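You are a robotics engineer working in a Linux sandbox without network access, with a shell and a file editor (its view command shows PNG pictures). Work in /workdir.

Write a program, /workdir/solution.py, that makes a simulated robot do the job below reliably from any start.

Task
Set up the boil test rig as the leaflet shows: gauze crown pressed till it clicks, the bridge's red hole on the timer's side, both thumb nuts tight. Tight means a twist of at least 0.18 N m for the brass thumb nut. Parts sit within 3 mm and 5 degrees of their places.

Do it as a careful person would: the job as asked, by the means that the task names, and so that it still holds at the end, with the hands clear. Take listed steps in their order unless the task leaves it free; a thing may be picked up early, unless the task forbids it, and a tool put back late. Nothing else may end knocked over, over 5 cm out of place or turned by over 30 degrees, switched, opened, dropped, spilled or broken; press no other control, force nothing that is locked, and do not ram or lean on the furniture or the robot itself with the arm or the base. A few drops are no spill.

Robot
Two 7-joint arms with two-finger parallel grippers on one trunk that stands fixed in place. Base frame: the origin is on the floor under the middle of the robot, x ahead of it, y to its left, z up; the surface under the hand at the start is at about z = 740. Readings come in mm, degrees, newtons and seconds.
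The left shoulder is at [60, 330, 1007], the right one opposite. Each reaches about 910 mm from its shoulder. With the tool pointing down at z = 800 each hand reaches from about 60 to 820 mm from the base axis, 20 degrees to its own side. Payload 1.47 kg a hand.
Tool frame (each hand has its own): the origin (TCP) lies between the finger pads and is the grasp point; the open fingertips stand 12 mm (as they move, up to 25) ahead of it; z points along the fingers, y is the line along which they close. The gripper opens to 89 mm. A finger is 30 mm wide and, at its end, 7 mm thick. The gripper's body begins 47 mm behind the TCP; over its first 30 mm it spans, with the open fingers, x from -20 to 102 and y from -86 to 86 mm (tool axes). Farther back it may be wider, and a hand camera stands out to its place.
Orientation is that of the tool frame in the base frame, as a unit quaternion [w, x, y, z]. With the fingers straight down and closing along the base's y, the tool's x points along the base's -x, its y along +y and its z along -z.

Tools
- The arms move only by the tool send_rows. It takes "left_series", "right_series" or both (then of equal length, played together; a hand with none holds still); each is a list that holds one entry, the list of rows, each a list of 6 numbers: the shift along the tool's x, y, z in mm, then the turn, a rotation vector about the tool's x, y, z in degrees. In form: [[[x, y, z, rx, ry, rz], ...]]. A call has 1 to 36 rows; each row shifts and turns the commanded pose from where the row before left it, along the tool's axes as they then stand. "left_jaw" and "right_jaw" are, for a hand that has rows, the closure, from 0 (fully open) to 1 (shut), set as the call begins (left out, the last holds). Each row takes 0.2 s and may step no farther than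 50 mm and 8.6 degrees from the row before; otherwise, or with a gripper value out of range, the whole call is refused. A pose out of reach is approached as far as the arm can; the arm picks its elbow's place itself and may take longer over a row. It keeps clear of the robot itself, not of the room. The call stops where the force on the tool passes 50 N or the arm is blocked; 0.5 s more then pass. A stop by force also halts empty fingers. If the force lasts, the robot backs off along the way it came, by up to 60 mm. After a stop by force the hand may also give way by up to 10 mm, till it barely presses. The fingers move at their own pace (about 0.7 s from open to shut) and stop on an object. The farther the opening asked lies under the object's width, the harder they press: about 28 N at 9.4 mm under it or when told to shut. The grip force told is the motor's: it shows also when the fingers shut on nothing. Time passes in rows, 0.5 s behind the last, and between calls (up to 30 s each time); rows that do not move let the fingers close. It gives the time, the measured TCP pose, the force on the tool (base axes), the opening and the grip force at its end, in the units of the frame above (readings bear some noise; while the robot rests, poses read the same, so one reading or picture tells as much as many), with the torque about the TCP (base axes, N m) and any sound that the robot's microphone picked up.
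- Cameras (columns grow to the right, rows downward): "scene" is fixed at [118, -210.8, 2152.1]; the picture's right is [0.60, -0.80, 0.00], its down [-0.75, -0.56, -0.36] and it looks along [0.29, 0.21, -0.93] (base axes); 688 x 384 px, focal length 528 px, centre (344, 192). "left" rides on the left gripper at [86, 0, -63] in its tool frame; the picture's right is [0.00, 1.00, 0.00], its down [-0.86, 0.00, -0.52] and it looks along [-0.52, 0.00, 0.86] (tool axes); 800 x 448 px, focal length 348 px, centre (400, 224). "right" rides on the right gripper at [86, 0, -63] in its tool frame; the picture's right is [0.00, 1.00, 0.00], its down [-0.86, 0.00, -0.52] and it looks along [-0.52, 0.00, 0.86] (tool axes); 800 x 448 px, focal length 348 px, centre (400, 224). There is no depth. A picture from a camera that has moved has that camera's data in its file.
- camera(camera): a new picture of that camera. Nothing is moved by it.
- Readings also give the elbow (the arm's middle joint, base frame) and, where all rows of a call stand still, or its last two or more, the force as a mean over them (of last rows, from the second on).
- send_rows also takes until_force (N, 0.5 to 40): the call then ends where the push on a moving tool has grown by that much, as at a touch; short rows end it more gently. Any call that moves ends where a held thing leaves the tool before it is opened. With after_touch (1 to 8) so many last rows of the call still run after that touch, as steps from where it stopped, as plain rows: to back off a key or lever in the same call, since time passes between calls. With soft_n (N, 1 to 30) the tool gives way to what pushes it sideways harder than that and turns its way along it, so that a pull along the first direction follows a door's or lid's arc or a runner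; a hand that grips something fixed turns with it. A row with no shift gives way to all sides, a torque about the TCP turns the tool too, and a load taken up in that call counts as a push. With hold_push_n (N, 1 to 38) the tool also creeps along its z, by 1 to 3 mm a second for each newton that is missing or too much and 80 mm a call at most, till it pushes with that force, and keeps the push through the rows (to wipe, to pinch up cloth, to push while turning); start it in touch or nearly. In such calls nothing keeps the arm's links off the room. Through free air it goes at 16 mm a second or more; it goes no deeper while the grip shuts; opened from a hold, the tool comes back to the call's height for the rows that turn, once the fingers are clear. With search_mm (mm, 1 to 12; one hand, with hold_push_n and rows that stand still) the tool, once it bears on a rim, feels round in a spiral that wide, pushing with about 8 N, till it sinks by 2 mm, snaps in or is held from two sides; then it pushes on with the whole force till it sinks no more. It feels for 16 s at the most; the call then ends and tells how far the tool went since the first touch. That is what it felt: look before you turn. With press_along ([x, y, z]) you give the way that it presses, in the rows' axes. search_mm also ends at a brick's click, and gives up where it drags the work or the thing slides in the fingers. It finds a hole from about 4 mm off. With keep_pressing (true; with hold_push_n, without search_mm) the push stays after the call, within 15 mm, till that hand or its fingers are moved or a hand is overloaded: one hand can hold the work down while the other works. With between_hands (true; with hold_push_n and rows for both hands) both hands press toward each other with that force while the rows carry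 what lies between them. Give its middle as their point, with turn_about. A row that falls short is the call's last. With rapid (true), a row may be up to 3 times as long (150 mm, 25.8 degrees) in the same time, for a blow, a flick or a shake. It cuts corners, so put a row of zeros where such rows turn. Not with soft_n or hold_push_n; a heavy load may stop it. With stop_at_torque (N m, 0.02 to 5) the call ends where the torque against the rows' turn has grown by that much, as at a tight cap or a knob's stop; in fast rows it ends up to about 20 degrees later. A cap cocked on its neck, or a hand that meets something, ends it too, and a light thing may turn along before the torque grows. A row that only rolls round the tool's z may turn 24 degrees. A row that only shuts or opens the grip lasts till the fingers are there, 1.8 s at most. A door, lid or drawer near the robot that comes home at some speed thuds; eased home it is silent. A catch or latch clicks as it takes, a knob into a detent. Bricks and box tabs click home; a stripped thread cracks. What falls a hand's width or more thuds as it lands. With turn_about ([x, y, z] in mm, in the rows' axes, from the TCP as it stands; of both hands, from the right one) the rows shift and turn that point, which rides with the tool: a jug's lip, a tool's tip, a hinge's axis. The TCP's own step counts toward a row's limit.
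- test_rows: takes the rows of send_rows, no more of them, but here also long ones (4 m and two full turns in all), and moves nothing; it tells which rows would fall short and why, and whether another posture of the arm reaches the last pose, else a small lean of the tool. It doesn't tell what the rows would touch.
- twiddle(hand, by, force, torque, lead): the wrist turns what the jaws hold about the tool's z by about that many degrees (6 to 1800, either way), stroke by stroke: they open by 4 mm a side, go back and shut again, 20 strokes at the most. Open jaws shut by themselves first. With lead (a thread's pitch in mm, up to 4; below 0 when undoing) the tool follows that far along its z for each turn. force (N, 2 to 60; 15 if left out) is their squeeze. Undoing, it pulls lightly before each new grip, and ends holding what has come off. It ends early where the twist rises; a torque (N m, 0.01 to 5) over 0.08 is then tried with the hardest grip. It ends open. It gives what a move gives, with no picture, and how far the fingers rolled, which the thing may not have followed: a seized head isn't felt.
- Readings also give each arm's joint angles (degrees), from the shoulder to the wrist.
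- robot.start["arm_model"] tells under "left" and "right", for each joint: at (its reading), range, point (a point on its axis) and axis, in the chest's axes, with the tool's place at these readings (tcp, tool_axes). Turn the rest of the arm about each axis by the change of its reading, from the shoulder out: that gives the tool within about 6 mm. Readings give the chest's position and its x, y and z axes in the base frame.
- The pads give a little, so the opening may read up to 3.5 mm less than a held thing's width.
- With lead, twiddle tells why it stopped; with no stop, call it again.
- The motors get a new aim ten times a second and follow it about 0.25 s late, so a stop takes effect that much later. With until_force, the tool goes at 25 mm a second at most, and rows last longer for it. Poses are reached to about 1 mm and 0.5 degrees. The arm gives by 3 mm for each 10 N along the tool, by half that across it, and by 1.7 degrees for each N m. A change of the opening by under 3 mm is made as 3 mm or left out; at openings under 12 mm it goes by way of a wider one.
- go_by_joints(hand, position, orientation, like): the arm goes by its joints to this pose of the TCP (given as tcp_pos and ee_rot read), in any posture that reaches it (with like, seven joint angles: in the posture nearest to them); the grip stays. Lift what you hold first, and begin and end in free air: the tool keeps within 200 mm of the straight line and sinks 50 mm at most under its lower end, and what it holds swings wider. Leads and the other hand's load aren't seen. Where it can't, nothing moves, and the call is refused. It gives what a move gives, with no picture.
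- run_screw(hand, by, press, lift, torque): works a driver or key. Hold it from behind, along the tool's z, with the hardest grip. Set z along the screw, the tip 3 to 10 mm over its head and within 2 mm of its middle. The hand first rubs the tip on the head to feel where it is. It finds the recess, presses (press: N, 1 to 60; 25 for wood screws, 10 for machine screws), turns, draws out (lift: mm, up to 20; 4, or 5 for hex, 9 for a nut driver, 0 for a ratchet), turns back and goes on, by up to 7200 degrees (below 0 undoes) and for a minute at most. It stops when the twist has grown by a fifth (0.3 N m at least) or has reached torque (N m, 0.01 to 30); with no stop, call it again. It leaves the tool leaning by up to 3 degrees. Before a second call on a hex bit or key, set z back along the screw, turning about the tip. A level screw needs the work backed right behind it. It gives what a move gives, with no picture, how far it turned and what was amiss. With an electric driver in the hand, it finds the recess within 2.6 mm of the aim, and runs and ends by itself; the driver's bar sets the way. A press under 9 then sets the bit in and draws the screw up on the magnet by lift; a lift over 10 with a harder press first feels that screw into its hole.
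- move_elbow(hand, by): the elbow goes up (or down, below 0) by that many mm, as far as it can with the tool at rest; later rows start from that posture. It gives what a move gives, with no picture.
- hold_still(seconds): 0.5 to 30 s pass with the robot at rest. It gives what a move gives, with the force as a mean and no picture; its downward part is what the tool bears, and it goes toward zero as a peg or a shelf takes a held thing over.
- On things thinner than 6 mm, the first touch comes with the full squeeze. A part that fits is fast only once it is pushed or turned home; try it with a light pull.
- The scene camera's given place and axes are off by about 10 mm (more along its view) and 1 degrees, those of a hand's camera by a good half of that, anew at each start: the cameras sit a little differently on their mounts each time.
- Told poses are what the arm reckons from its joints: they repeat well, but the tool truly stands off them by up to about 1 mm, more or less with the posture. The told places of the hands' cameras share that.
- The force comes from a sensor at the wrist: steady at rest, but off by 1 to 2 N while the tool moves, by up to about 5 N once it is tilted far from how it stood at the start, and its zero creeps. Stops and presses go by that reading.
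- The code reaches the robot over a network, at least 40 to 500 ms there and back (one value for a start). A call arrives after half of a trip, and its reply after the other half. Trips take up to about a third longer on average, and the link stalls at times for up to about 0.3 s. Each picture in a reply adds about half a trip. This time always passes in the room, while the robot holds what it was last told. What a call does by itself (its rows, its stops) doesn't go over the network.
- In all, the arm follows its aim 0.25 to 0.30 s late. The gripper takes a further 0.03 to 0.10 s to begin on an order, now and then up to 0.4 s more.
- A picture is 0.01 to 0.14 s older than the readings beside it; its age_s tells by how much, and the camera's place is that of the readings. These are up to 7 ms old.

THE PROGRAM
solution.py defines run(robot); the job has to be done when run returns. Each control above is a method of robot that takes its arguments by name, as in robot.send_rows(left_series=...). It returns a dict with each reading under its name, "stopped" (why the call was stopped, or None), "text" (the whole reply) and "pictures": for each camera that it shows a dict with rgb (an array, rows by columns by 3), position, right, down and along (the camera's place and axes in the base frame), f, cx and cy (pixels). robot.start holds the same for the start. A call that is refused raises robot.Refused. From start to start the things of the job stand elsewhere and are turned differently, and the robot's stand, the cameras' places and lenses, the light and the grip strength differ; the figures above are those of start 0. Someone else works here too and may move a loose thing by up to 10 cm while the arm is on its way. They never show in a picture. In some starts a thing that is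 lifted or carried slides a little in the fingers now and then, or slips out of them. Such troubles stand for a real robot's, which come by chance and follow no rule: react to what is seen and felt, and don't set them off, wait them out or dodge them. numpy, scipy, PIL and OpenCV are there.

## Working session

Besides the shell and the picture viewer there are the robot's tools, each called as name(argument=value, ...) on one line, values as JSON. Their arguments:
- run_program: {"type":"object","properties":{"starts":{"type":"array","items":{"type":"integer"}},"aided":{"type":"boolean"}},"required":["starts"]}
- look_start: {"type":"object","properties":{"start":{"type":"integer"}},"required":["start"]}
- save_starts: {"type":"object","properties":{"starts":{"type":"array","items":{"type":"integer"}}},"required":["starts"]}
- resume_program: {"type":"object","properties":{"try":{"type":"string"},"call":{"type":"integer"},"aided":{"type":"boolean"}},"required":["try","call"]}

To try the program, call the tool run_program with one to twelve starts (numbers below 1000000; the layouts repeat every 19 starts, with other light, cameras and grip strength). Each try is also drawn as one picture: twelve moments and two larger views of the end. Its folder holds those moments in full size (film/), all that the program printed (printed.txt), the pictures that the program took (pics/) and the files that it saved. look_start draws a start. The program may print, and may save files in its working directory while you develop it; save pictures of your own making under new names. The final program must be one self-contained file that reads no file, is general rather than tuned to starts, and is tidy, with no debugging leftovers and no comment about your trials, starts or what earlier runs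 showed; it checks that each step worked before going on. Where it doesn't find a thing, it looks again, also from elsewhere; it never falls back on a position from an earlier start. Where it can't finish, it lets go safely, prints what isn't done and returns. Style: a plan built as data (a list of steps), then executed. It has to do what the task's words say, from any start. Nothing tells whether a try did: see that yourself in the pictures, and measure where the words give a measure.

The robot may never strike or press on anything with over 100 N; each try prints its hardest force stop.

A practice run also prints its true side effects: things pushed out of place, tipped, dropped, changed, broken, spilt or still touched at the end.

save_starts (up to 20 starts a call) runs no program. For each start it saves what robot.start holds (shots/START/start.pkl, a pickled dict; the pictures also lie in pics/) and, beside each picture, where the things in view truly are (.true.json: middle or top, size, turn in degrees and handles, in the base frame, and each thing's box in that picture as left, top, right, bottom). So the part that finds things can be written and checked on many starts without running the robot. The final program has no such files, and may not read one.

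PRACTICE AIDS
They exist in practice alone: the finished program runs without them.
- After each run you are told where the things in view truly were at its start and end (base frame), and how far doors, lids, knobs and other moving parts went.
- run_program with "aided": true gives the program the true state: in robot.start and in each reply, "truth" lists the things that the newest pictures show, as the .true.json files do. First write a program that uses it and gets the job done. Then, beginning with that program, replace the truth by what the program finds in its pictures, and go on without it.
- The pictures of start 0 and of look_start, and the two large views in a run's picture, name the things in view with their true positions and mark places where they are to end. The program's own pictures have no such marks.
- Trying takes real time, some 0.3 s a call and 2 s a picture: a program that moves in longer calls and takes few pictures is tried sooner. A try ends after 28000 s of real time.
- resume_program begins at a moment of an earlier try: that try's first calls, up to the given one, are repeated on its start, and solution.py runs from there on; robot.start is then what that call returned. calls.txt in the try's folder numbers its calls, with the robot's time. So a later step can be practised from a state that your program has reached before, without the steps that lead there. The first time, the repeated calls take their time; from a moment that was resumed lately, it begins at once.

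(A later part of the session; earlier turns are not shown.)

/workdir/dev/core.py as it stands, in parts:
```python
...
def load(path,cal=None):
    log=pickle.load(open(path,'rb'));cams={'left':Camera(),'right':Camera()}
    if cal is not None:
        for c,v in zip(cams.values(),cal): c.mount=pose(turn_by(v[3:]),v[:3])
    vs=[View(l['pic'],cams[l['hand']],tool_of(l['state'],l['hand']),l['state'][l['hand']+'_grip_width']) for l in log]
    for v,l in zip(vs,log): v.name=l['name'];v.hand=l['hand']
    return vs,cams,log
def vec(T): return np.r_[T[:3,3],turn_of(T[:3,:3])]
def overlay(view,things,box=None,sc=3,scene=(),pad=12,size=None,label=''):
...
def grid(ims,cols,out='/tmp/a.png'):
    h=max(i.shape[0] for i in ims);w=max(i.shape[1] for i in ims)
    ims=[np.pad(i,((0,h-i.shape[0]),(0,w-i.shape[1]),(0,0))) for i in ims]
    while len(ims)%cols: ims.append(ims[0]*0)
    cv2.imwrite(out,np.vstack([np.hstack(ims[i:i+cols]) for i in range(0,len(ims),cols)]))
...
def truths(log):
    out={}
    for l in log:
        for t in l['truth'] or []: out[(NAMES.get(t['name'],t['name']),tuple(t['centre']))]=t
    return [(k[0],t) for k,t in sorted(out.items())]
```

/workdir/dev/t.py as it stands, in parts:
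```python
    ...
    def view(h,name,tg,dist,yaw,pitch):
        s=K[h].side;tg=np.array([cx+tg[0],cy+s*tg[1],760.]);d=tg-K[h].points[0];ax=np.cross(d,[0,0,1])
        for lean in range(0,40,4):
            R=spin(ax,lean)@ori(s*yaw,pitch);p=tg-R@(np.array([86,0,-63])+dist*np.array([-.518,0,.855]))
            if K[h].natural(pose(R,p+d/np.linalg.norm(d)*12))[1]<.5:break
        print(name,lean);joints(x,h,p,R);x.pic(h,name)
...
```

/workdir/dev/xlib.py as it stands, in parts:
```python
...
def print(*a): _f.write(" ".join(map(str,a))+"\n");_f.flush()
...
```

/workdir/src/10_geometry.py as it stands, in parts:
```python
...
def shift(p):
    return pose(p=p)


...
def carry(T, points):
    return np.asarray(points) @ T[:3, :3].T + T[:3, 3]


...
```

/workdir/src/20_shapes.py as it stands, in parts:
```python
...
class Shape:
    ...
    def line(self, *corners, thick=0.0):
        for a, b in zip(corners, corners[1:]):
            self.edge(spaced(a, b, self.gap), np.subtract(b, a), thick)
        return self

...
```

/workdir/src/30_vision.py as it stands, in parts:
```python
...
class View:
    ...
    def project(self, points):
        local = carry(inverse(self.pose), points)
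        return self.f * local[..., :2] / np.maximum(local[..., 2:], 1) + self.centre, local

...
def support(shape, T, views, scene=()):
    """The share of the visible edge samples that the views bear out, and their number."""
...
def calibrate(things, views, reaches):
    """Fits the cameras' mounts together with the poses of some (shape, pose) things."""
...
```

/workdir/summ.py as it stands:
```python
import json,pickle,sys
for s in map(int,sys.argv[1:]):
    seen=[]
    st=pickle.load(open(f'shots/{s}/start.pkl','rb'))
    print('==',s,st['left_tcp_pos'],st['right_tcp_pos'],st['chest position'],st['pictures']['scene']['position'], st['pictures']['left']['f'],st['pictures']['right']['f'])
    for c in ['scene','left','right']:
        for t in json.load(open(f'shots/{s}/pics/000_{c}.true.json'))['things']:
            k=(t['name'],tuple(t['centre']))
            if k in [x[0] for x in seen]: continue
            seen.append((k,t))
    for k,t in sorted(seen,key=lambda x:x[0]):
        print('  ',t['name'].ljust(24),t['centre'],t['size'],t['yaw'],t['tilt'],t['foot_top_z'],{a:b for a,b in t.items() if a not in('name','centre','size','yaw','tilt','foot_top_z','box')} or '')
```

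View /workdir/start0/pics/000_scene.png

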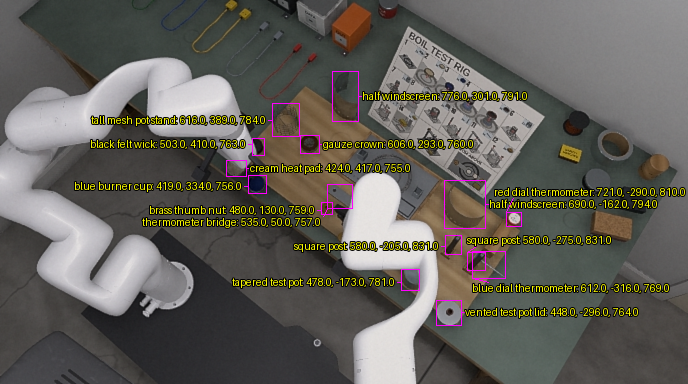

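```bash
cd /workdir && cat dev/t1.py dev/ba.py dev/ortho.py dev/sheet.py; python3 summ.py 0 9; ls runs runs/003_start0 | head -60
```

```text
exec(open('dev/core.py').read())
for s in (9,1):
    vs,cams,log=load(f'survey/{s}.pkl',np.load(f'dev/cal_s{s}.npy'))
    tr=truths(log);print([(n,t['centre']) for n,t in tr if n in('nut','post')])
    posts=[t['centre'] for n,t in tr if n=='post'];C=shift([posts[0][0]+82,max(p[1] for p in posts)+255,762])
    pv=[v for v in vs if v.name=='plate'];t=time.time()
    C=fit(SHAPES['plate'],C,pv);print(vec(C),support(SHAPES['plate'],C,pv),time.time()-t)
    C,=calibrate([(SHAPES['plate'],C)],pv,(3,2,1.5));print(vec(C),support(SHAPES['plate'],C,pv),[vec(c.mount) for c in cams.values()])
grid([overlay(vs[i],[(SHAPES['plate'],C)],(210,90,590,340),2.1) for i in (2,4,14,5)],2)
import pickle,sys,cv2,numpy as np,itertools
from scipy.spatial.transform import Rotation as Rot
from scipy.optimize import least_squares
def cam0(p):
    R=np.array([p['right'],p['down'],p['along']]).T
    u,_,v=np.linalg.svd(R);return np.array(p['position'],float),u@v
def matches(log,idx):
    sift=cv2.SIFT_create(contrastThreshold=0.02);F={}
    for i in idx:
        g=cv2.cvtColor(log[i]['pic']['rgb'],cv2.COLOR_RGB2GRAY);k,d=sift.detectAndCompute(g,None)
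        F[i]=(np.array([a.pt for a in k]),d)
    M=[];bf=cv2.BFMatcher()
    for i,j in itertools.combinations(idx,2):
        if np.linalg.norm(log[i]['pic']['position']-log[j]['pic']['position'])<25: continue
        m=[a for a,b in bf.knnMatch(F[i][1],F[j][1],k=2) if a.distance<0.7*b.distance]
        for a in m:
            if np.linalg.norm(F[i][0][a.queryIdx]-F[j][0][a.trainIdx])>3: M.append((i,j,*F[i][0][a.queryIdx],*F[j][0][a.trainIdx]))
    return np.array(M)
def solve(log,idx,M,intr=False,perview=False):
    I=M[:,0].astype(int);J=M[:,1].astype(int)
    P0=np.array([cam0(l['pic'])[0] for l in log]);R0=np.array([cam0(l['pic'])[1] for l in log])
    H=np.array([l['hand']=='right' for l in log]).astype(int);n=len(log)
    def res(x,sel):
        c=x[:20].reshape(2,10)[H]
        P=P0+np.einsum('nij,nj->ni',R0,c[:,:3]);R=R0@Rot.from_rotvec(np.radians(c[:,3:6])).as_matrix()
        if perview: P=P+x[20:].reshape(n,3)
        def ray(I,uv):
            a=(uv+.25-np.array([400,224])-c[I,8:10])/(348.1+c[I,6:7]);a=a*(1+c[I,7:8]*.01*(a*a).sum(1,keepdims=True))
            d=np.einsum('nij,nj->ni',R[I],np.c_[a,np.ones(len(a))]);return d
        a=ray(I[sel],M[sel,2:4]);b=ray(J[sel],M[sel,4:6]);t=P[J[sel]]-P[I[sel]]
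        e=(np.cross(a,b)*t).sum(1);ga=np.cross(b,t);gb=np.cross(t,a)
        ga=np.einsum('nij,ni->nj',R[I[sel]],ga)[:,:2];gb=np.einsum('nij,ni->nj',R[J[sel]],gb)[:,:2]
        r=348*e/np.sqrt((ga*ga).sum(1)+(gb*gb).sum(1))
        w=np.tile([.02]*6+([.01]*4 if intr else [100]*4),2)
        return np.r_[r,x[:20]*w,x[20:]*1.0]
    x=np.zeros(20+(3*n if perview else 0));sel=np.ones(len(M),bool)
    for th,fs in((15,3),(3,.7),(1.5,.3)):
        sel=np.abs(res(x,np.ones(len(M),bool))[:len(M)])<th
        x=least_squares(res,x,args=(sel,),loss='soft_l1',f_scale=fs).x
    r=res(x,sel)[:sel.sum()]
    print('n',sel.sum(),len(M),'med',np.median(abs(r)));print(np.round(x[:20].reshape(2,10),2))
    return x
if __name__=='__main__':
    log=pickle.load(open(sys.argv[1],'rb'));idx=range(len(log))
    M=matches(log,idx)
    solve(log,idx,M);solve(log,idx,M,True);x=solve(log,idx,M,True,True);print(np.round(x[20:].reshape(-1,3),1).T)
import sys;sys.path.insert(0,'/workdir/dev')
from ba import *
def camT(l,cal):
    P,R=cam0(l['pic']);c=cal[int(l['hand']=='right')]
    return P+R@c[:3],R@Rot.from_rotvec(np.radians(c[3:6])).as_matrix()
def toolT(l,h):
    q=l['state'][h+'_ee_rot'];return np.array(l['state'][h+'_tcp_pos']),Rot.from_quat([*q[1:],q[0]]).as_matrix()
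def ortho(l,cal,o,a,b,ra,rb,sc,grid=10,gamma=.6):
    P,R=camT(l,cal)
    A,B=np.meshgrid(np.arange(ra[0],ra[1],1/sc),np.arange(rb[0],rb[1],1/sc))
    X=(np.array(o)+A[...,None]*np.array(a)+B[...,None]*np.array(b)-P)@R
    u=(X[...,0]/X[...,2]*348.1+399.5).astype('f4');v=(X[...,1]/X[...,2]*348.1+223.5).astype('f4')
    im=cv2.remap(np.ascontiguousarray(l['pic']['rgb'][:,:,::-1]),u,v,cv2.INTER_CUBIC)
    im=(255*(im/255.)**gamma).astype('u1');ov=im.copy()
    for t in range(-(-ra[0]//grid)*grid,ra[1],grid):
        cv2.line(ov,(int((t-ra[0])*sc),0),(int((t-ra[0])*sc),9999),(0,255,0),1)
    for t in range(-(-rb[0]//grid)*grid,rb[1],grid):
        cv2.line(ov,(0,int((t-rb[0])*sc)),(9999,int((t-rb[0])*sc)),(0,255,0),1)
    im=cv2.addWeighted(im,.75,ov,.25,0);g2=grid*(1 if grid*sc>34 else 2)
    for t in range(-(-ra[0]//g2)*g2,ra[1],g2): cv2.putText(im,str(t),(int((t-ra[0])*sc)+1,10),0,.35,(0,255,255),1)
    for t in range(-(-rb[0]//g2)*g2,rb[1],g2): cv2.putText(im,str(t),(0,int((t-rb[0])*sc)-1),0,.35,(0,255,255),1)
    return im
import pickle,sys,cv2,numpy as np
def sheet(log,idx,out,box=(250,124,550,324),sc=2,cols=3):
    ims=[]
    for i in idx:
        im=log[i]['pic']['rgb'][box[1]:box[3],box[0]:box[2],::-1][::-1,::-1]
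        im=cv2.resize(im,None,fx=sc,fy=sc,interpolation=cv2.INTER_CUBIC)
        cv2.putText(im,f"{i} {log[i]['name']}",(3,14),0,.5,(0,255,255),1);ims.append(im)
    while len(ims)%cols: ims.append(ims[0]*0)
    cv2.imwrite(out,np.vstack([np.hstack(ims[i:i+cols]) for i in range(0,len(ims),cols)]))
== 0 [370.4, 277.4, 1078.5] [385.7, -67.8, 1104.8] [-0.0, -0.0, 1006.8] [ 118.  -210.8 2152.1] 348.1 348.1
   black felt wick          [503.0, 410.0, 763.0] [43.0, 43.0, 21.0] -173.0 0 [752.0, 773.0] 
   blue burner cup          [419.0, 334.0, 756.0] [53.0, 53.0, 17.0] -12.0 19 [737.0, 774.0] 
   blue dial thermometer    [612.0, -316.0, 769.0] [34.0, 34.0, 94.0] 179.0 90 [752.0, 786.0] 
   brass thumb nut          [480.0, 130.0, 759.0] [30.0, 30.0, 15.0] 135.0 0 [752.0, 767.0] 
   cream heat pad           [424.0, 417.0, 755.0] [58.0, 58.0, 12.0] -118.0 19 [736.0, 774.0] 
   gauze crown              [606.0, 293.0, 760.0] [53.0, 53.0, 16.0] -123.0 0 [752.0, 768.0] 
   half windscreen          [690.0, -162.0, 794.0] [121.0, 56.0, 84.0] 70.0 0 [752.0, 836.0] 
   half windscreen          [776.0, 301.0, 791.0] [121.0, 56.0, 84.0] 49.0 9 [740.0, 842.0] 
   red dial thermometer     [721.0, -290.0, 810.0] [34.0, 34.0, 116.0] -90.0 1 [752.0, 868.0] 
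   square post              [580.0, -275.0, 831.0] [14.0, 14.0, 158.0] -90.0 0 [752.0, 910.0] 
   square post              [580.0, -205.0, 831.0] [14.0, 14.0, 158.0] -90.0 0 [752.0, 910.0] 
   tall mesh pot stand      [616.0, 389.0, 784.0] [73.0, 73.0, 63.0] 75.0 0 [752.0, 815.0] 
   tapered test pot         [478.0, -173.0, 781.0] [67.0, 83.0, 58.0] -105.0 0 [752.0, 810.0] 
   thermometer bridge       [535.0, 50.0, 757.0] [220.0, 30.0, 10.0] -90.0 0 [752.0, 762.0] 
   vented test pot lid      [448.0, -296.0, 764.0] [64.0, 64.0, 24.0] 43.0 0 [752.0, 776.0] 
   yellow timer             [480.0, -57.0, 761.0] [44.0, 30.0, 18.0] -47.0 0 [752.0, 770.0] 
== 9 [383.6, 79.0, 1123.8] [383.8, -258.1, 1116.2] [-0.0, 0.0, 1007.1] [ 341.5  792.3 1093.1] 348.1 348.1
   black felt wick          [358.0, 300.0, 757.0] [43.0, 43.0, 21.0] -72.0 18 [738.0, 775.0] 
   blue burner cup          [383.0, 173.0, 760.0] [53.0, 53.0, 17.0] -90.0 0 [752.0, 769.0] 
   blue dial thermometer    [553.0, -415.0, 769.0] [34.0, 34.0, 94.0] -92.0 90 [749.0, 789.0] 
   brass thumb nut          [369.0, -3.0, 759.0] [30.0, 30.0, 15.0] -15.0 0 [752.0, 767.0] 
   cream heat pad           [363.0, 89.0, 758.0] [58.0, 58.0, 12.0] -137.0 0 [752.0, 764.0] 
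   gauze crown              [474.0, 104.0, 760.0] [53.0, 53.0, 16.0] 134.0 0 [752.0, 768.0] 
   half windscreen          [605.0, -320.0, 794.0] [121.0, 56.0, 84.0] -90.0 0 [752.0, 836.0] 
   half windscreen          [605.0, 150.0, 794.0] [121.0, 56.0, 84.0] -90.0 0 [752.0, 836.0] 
   red dial thermometer     [622.0, -440.0, 810.0] [34.0, 34.0, 116.0] -90.0 1 [752.0, 868.0] 
   square post              [480.0, -425.0, 831.0] [14.0, 14.0, 158.0] -90.0 0 [752.0, 910.0] 
   square post              [480.0, -355.0, 831.0] [14.0, 14.0, 158.0] -90.0 0 [752.0, 910.0] 
   tall mesh pot stand      [500.0, 219.0, 784.0] [73.0, 73.0, 63.0] -40.0 0 [752.0, 815.0] 
   tapered test pot         [370.0, -501.0, 776.0] [67.0, 83.0, 58.0] -97.0 15 [738.0, 815.0] 
   thermometer bridge       [435.0, -100.0, 757.0] [220.0, 30.0, 10.0] -90.0 0 [752.0, 762.0] 
   vented test pot lid      [399.0, -395.0, 764.0] [64.0, 64.0, 24.0] -94.0 0 [752.0, 776.0] 
   yellow timer             [477.0, -296.0, 761.0] [44.0, 30.0, 18.0] 49.0 0 [752.0, 770.0] 
runs:
002_start0
003_start0
004_start2
005_start2
006_start1
006_start10
006_start5
007_start0
007_start11
007_start12
007_start13
007_start14
007_start2
007_start3
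007_start4
007_start6
007_start7
007_start8
007_start9
008_start15
008_start16
008_start17
008_start18

runs/003_start0:
calls.txt
film
film.png
log.pkl
pics
printed.txt
solution.py
```

```bash
cd /workdir && cat > /tmp/v.py <<'E'
exec(open('dev/core.py').read())
vs,cams,log=load('survey/9.pkl',np.load('dev/cal_s9.npy'))
print(np.load('dev/cal_s9.npy'))
grid([vs[i].rgb[::-1,::-1,::-1].copy() for i in (0,1,2,3,4,5)],2)
E
python3 /tmp/v.py
```

```text
[[ 2.73  0.19 -8.82  0.12 -0.13  0.51]
 [-0.27 -1.9   0.64 -0.33  0.07  0.21]]
```

View /tmp/a.png

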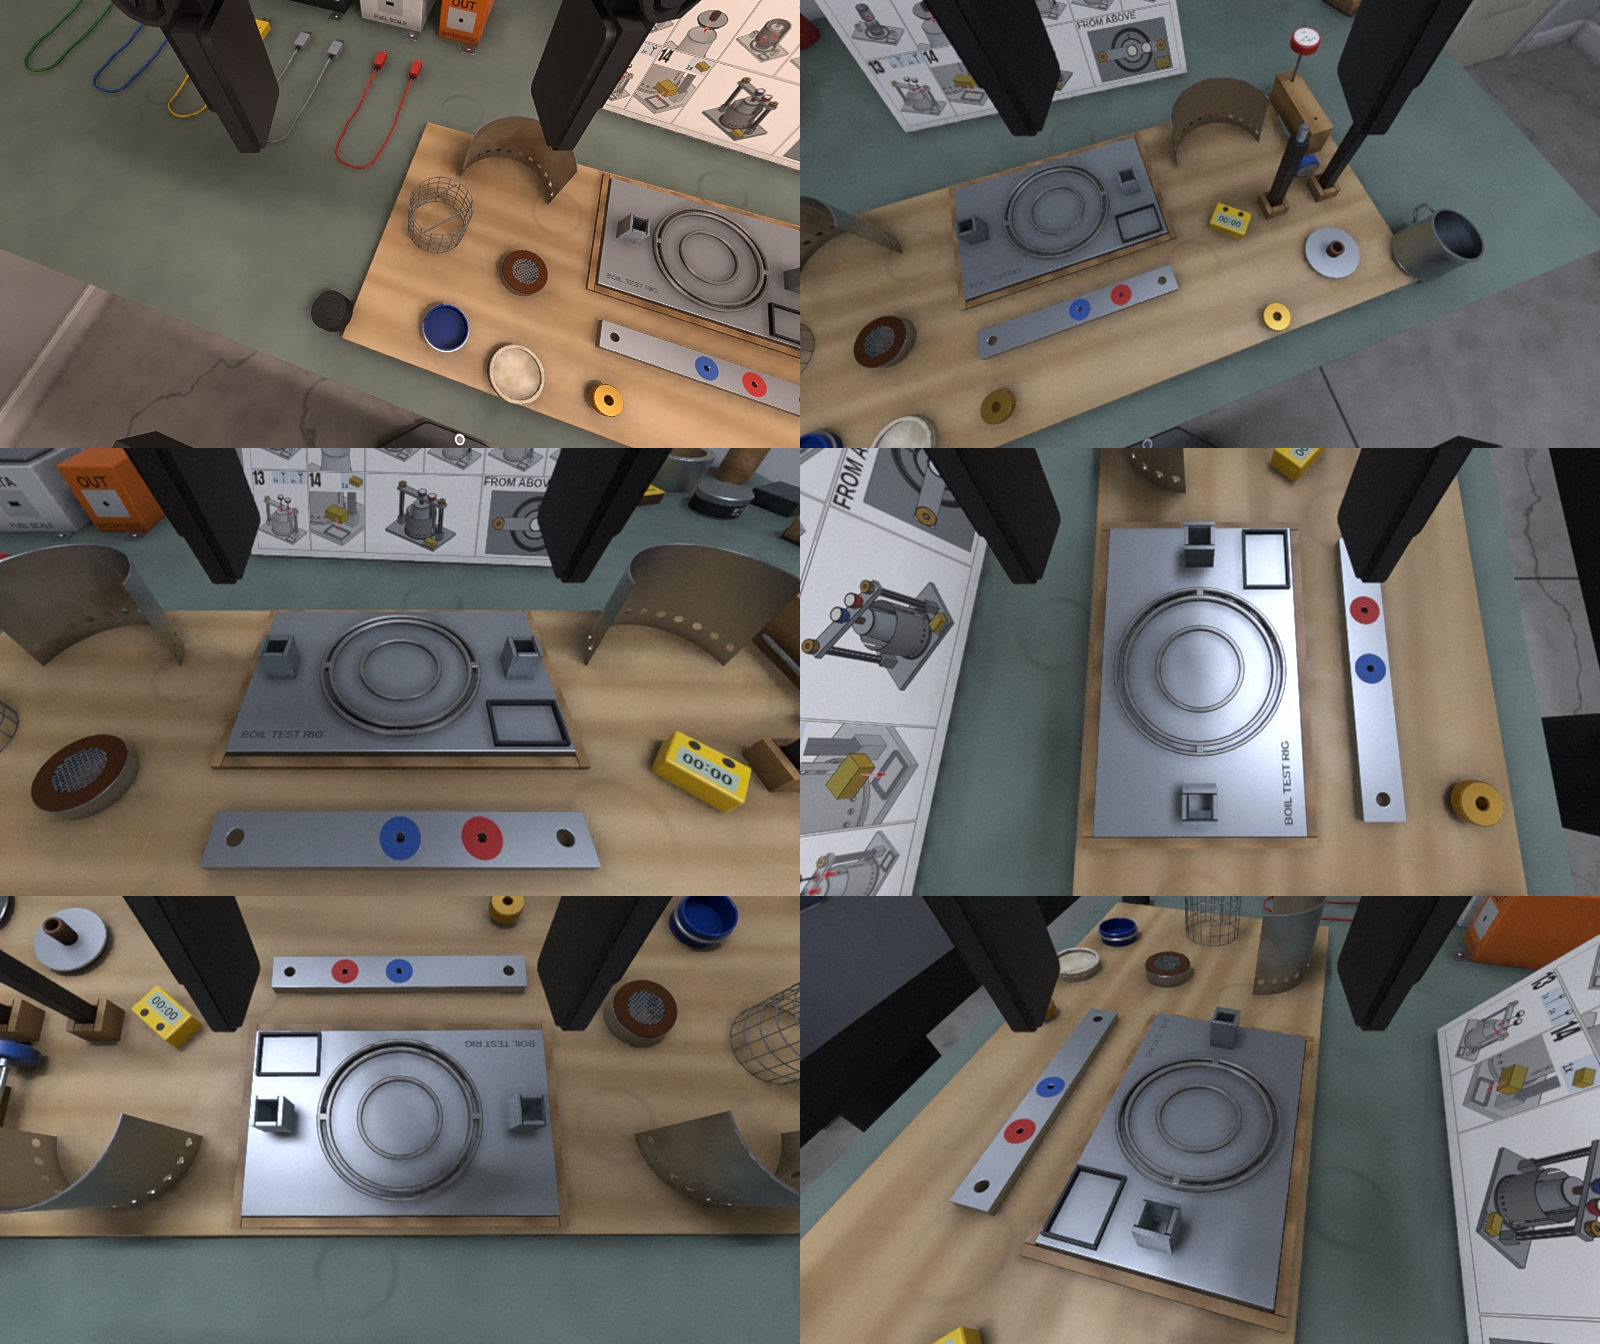

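```bash
cd /workdir && cat >> dev/core.py <<'E'
def ortho(view,T,ra,rb,sc,step=10,gamma=.7,lines=True):
    """picture on the xy plane of T; columns = x, rows = y"""
    A,B=np.meshgrid(np.arange(ra[0],ra[1],1/sc),np.arange(rb[0],rb[1],1/sc))
    uv=view.project(carry(T,np.stack([A,B,0*A],-1)))[0].astype('f4')
    im=cv2.remap(np.ascontiguousarray(view.rgb[:,:,::-1]),uv,None,cv2.INTER_CUBIC)
    im=(255*(im/255.)**gamma).astype('u1')
    if not lines: return im
    ov=im.copy()
    for t in range(-(-ra[0]//step)*step,ra[1],step): cv2.line(ov,(int((t-ra[0])*sc),0),(int((t-ra[0])*sc),9999),(0,255,0),1)
    for t in range(-(-rb[0]//step)*step,rb[1],step): cv2.line(ov,(0,int((t-rb[0])*sc)),(9999,int((t-rb[0])*sc)),(0,255,0),1)
    im=cv2.addWeighted(im,.8,ov,.2,0);g2=step*(1 if step*sc>34 else 2)
    for t in range(-(-ra[0]//g2)*g2,ra[1],g2): cv2.putText(im,str(t),(int((t-ra[0])*sc)+1,10),0,.35,(0,255,255),1)
    for t in range(-(-rb[0]//g2)*g2,rb[1],g2): cv2.putText(im,str(t),(0,int((t-rb[0])*sc)-1),0,.35,(0,255,255),1)
    return im
E
cat > /tmp/v.py <<'E'
exec(open('dev/core.py').read())
vs,cams,log=load('survey/9.pkl',np.load('dev/cal_s9.npy'))
grid([ortho(vs[i],shift([562,-100,762]),(-90,90),(-135,135),2.2) for i in (2,3,4,5,11,12,13,14)],4)
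E
python3 /tmp/v.py
```

```text
(no output)
```

View /tmp/a.png

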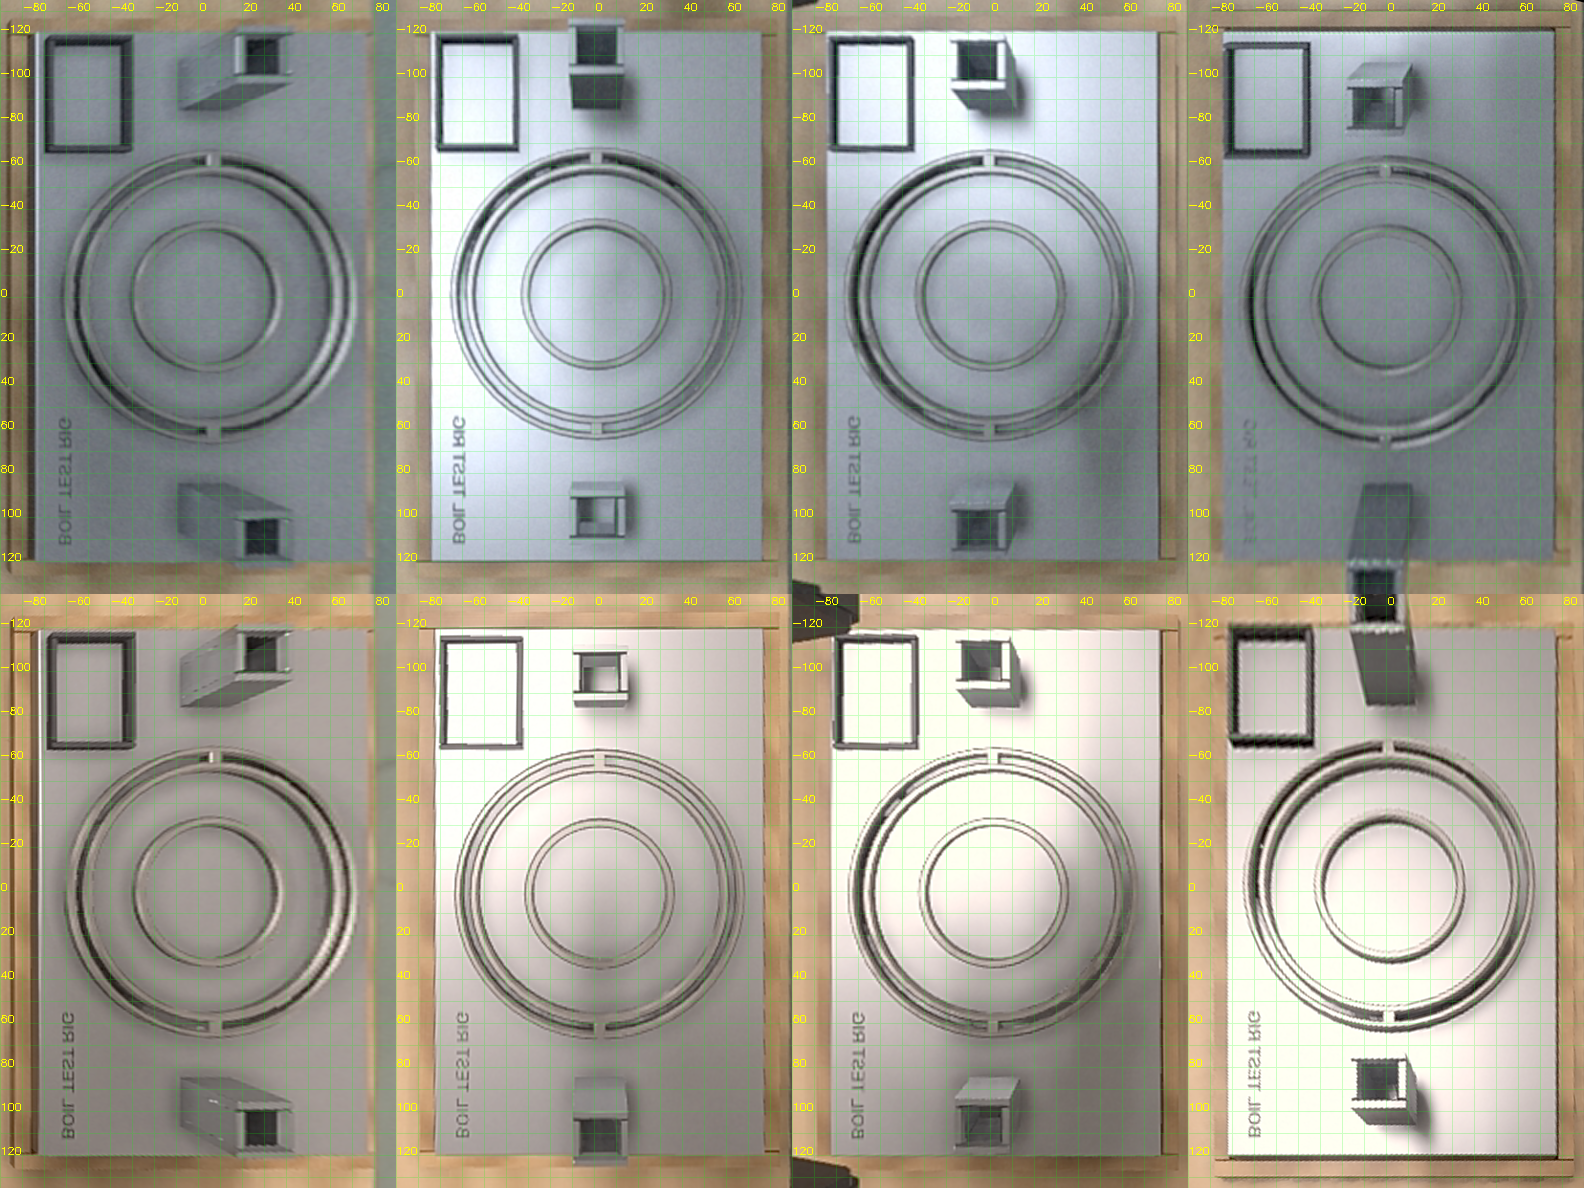

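```bash
cd /workdir && cat > /tmp/v.py <<'E'
exec(open('dev/core.py').read())
for s in (1,9):
    vs,cams,log=load(f'survey/{s}.pkl',np.load(f'dev/cal_s{s}.npy'))
    tr=truths(log)
    posts=[t['centre'] for n,t in tr if n=='post'];C=shift([posts[0][0]+80,max(p[1] for p in posts)+255,762])
    pv=[v for v in vs if v.name=='plate'];t=time.time()
    print(support(SHAPES['plate'],C,pv))
    C,=calibrate([(SHAPES['plate'],C)],pv,(2,1.5,1.5));print(vec(C),support(SHAPES['plate'],C,pv),[vec(c.mount) for c in cams.values()])
grid([overlay(vs[i],[(SHAPES['plate'],C)],(215,95,585,350),4.2) for i in (2,4)],1)
E
python3 /tmp/v.py
```

```text
(np.float64(0.3495626897012861), 11421)
[610.32  99.82 761.65  -0.     0.    -0.05] (np.float64(0.3712212044996124), 11422) [array([-1.73,  1.93,  5.55, -0.19, -0.25, -0.  ]), array([-3.64, -3.31, -6.48,  0.03, -0.3 , -0.11])]
(np.float64(0.35550759885992333), 11363)
[ 560.19 -100.05  761.29   -0.     -0.      0.51] (np.float64(0.3762585829661005), 11379) [array([ 1.98, -1.08, -8.84, -0.02,  0.02, -0.01]), array([ 0.62,  0.43,  1.17,  0.21, -0.13, -0.09])]
```

View /tmp/a.png

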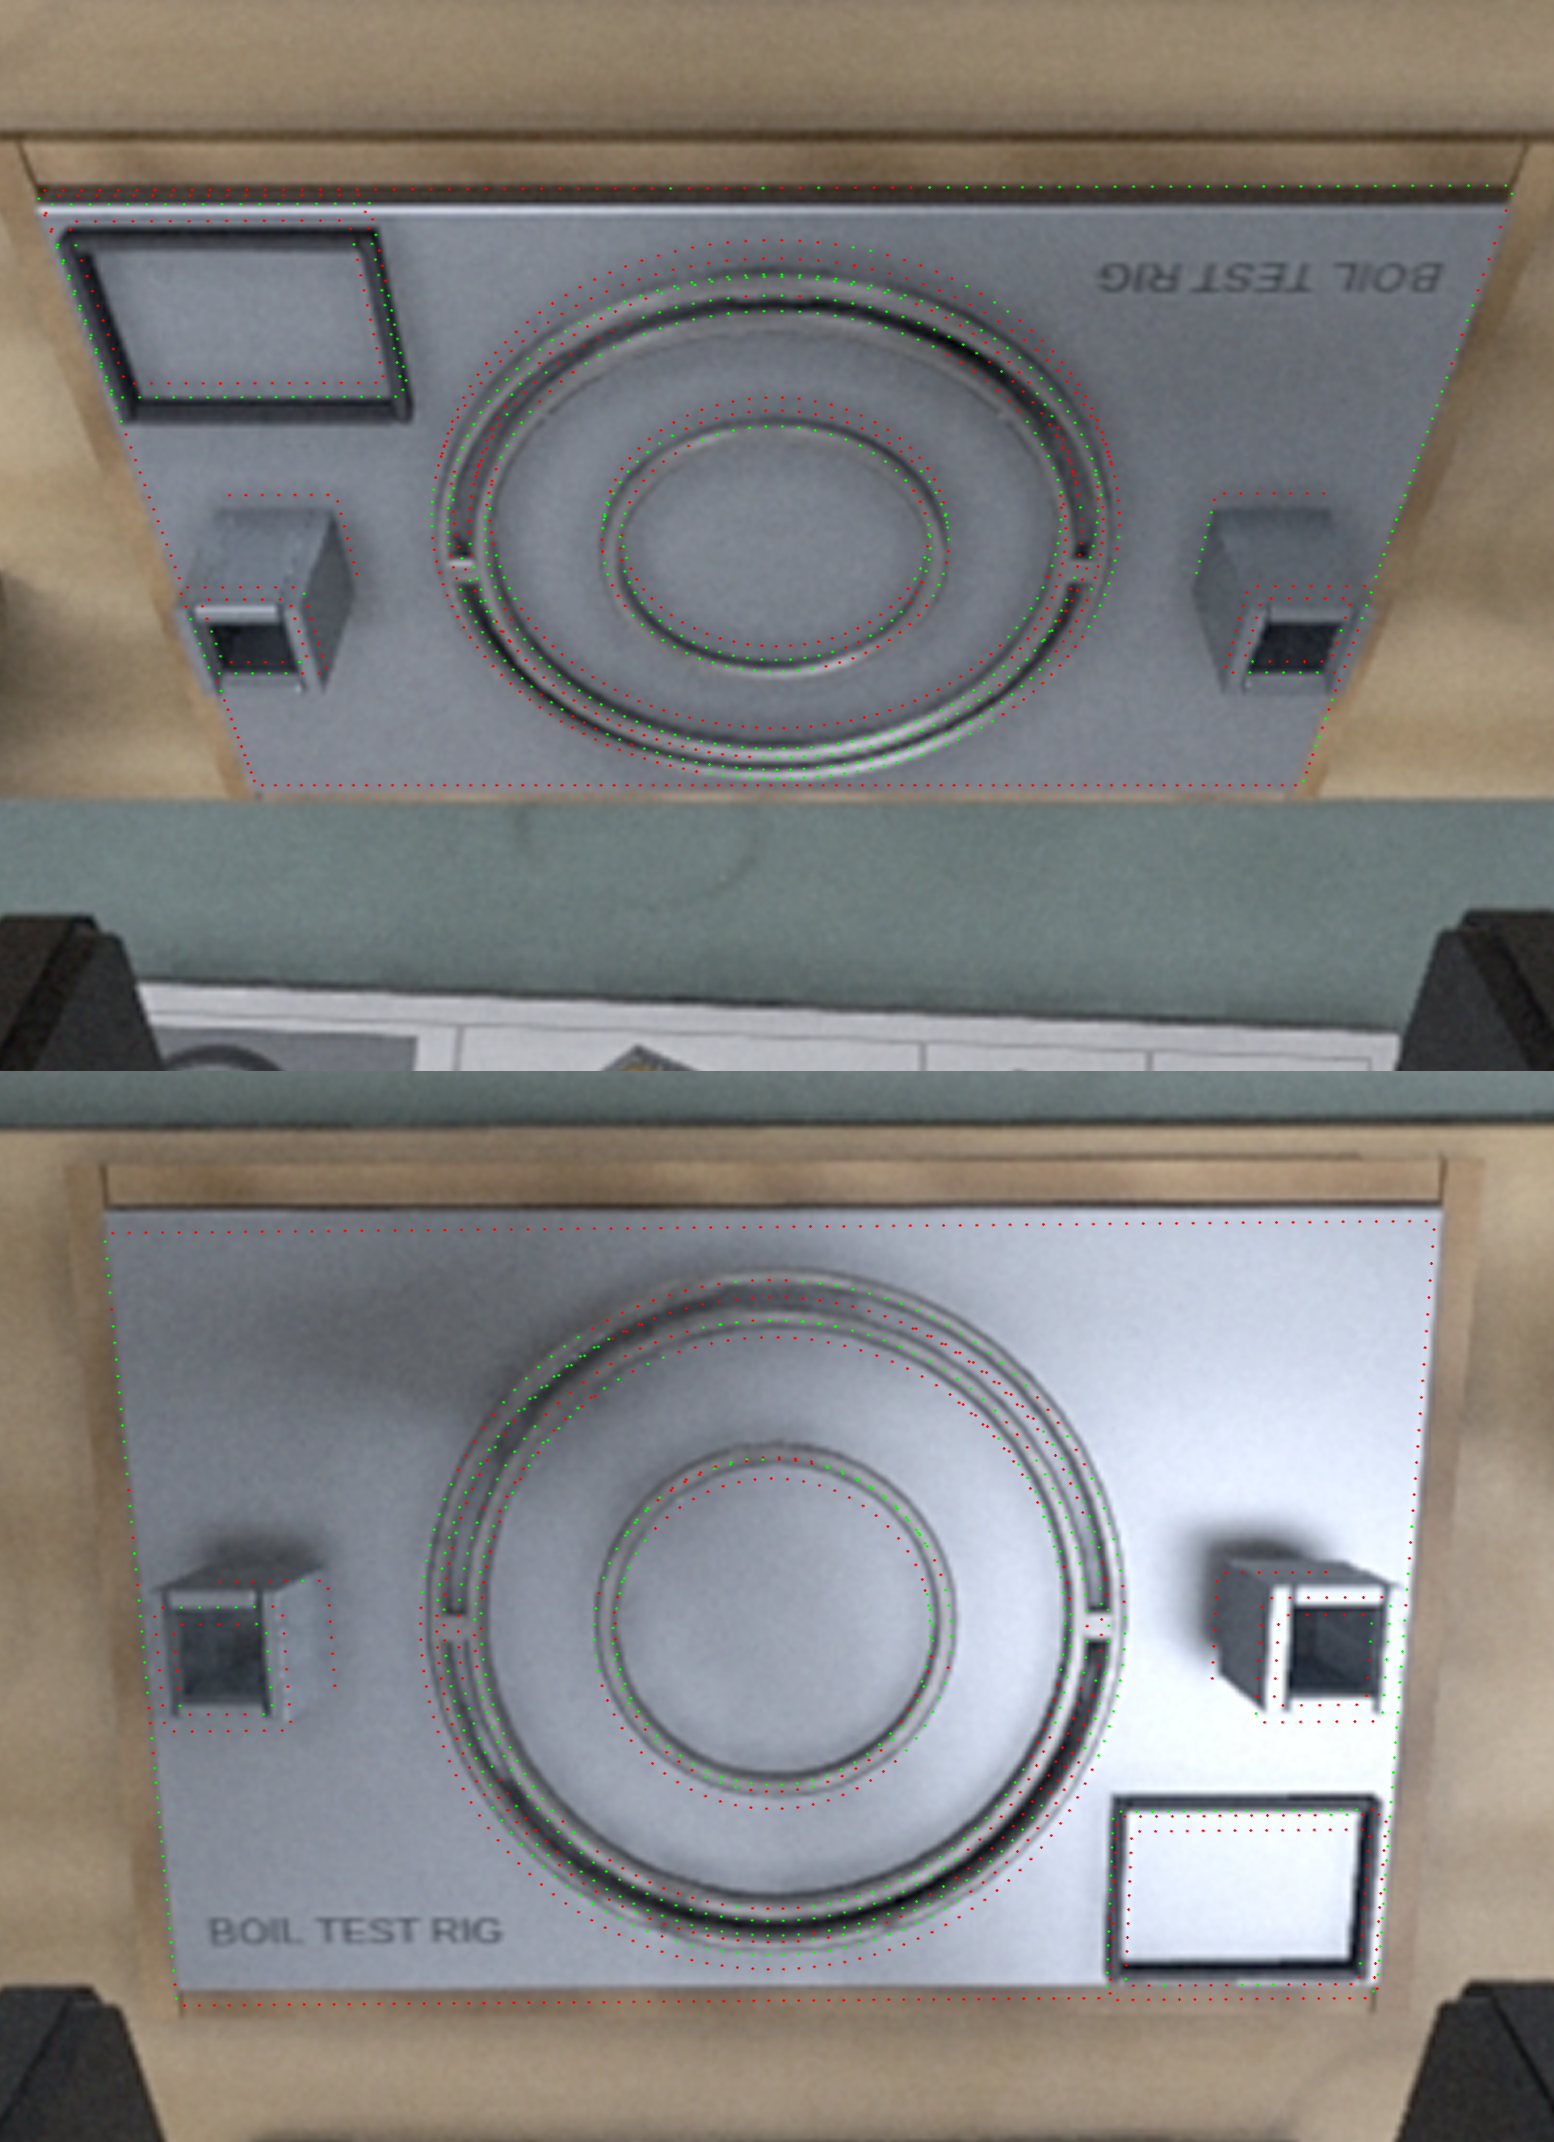

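```bash
cd /workdir && sed -i 's/posts\[0\]\[0\]+80/posts[0][0]+85/' /tmp/v.py && python3 /tmp/v.py
```

```text
(np.float64(0.4991003557894005), 11436)
[615.39  99.73 761.68   0.    -0.    -0.18] (np.float64(0.5736437596042622), 11438) [array([-2.12,  2.33,  4.85, -0.15, -0.21, -0.03]), array([-3.41, -0.7 , -6.85,  0.48, -0.34, -0.04])]
(np.float64(0.4409544063922301), 11376)
[564.6  -99.92 761.33   0.    -0.     0.38] (np.float64(0.4917883930756352), 11387) [array([ 1.86, -0.18, -9.42,  0.1 ,  0.05,  0.2 ]), array([-0.19, -0.44,  0.93,  0.05,  0.01, -0.26])]
```

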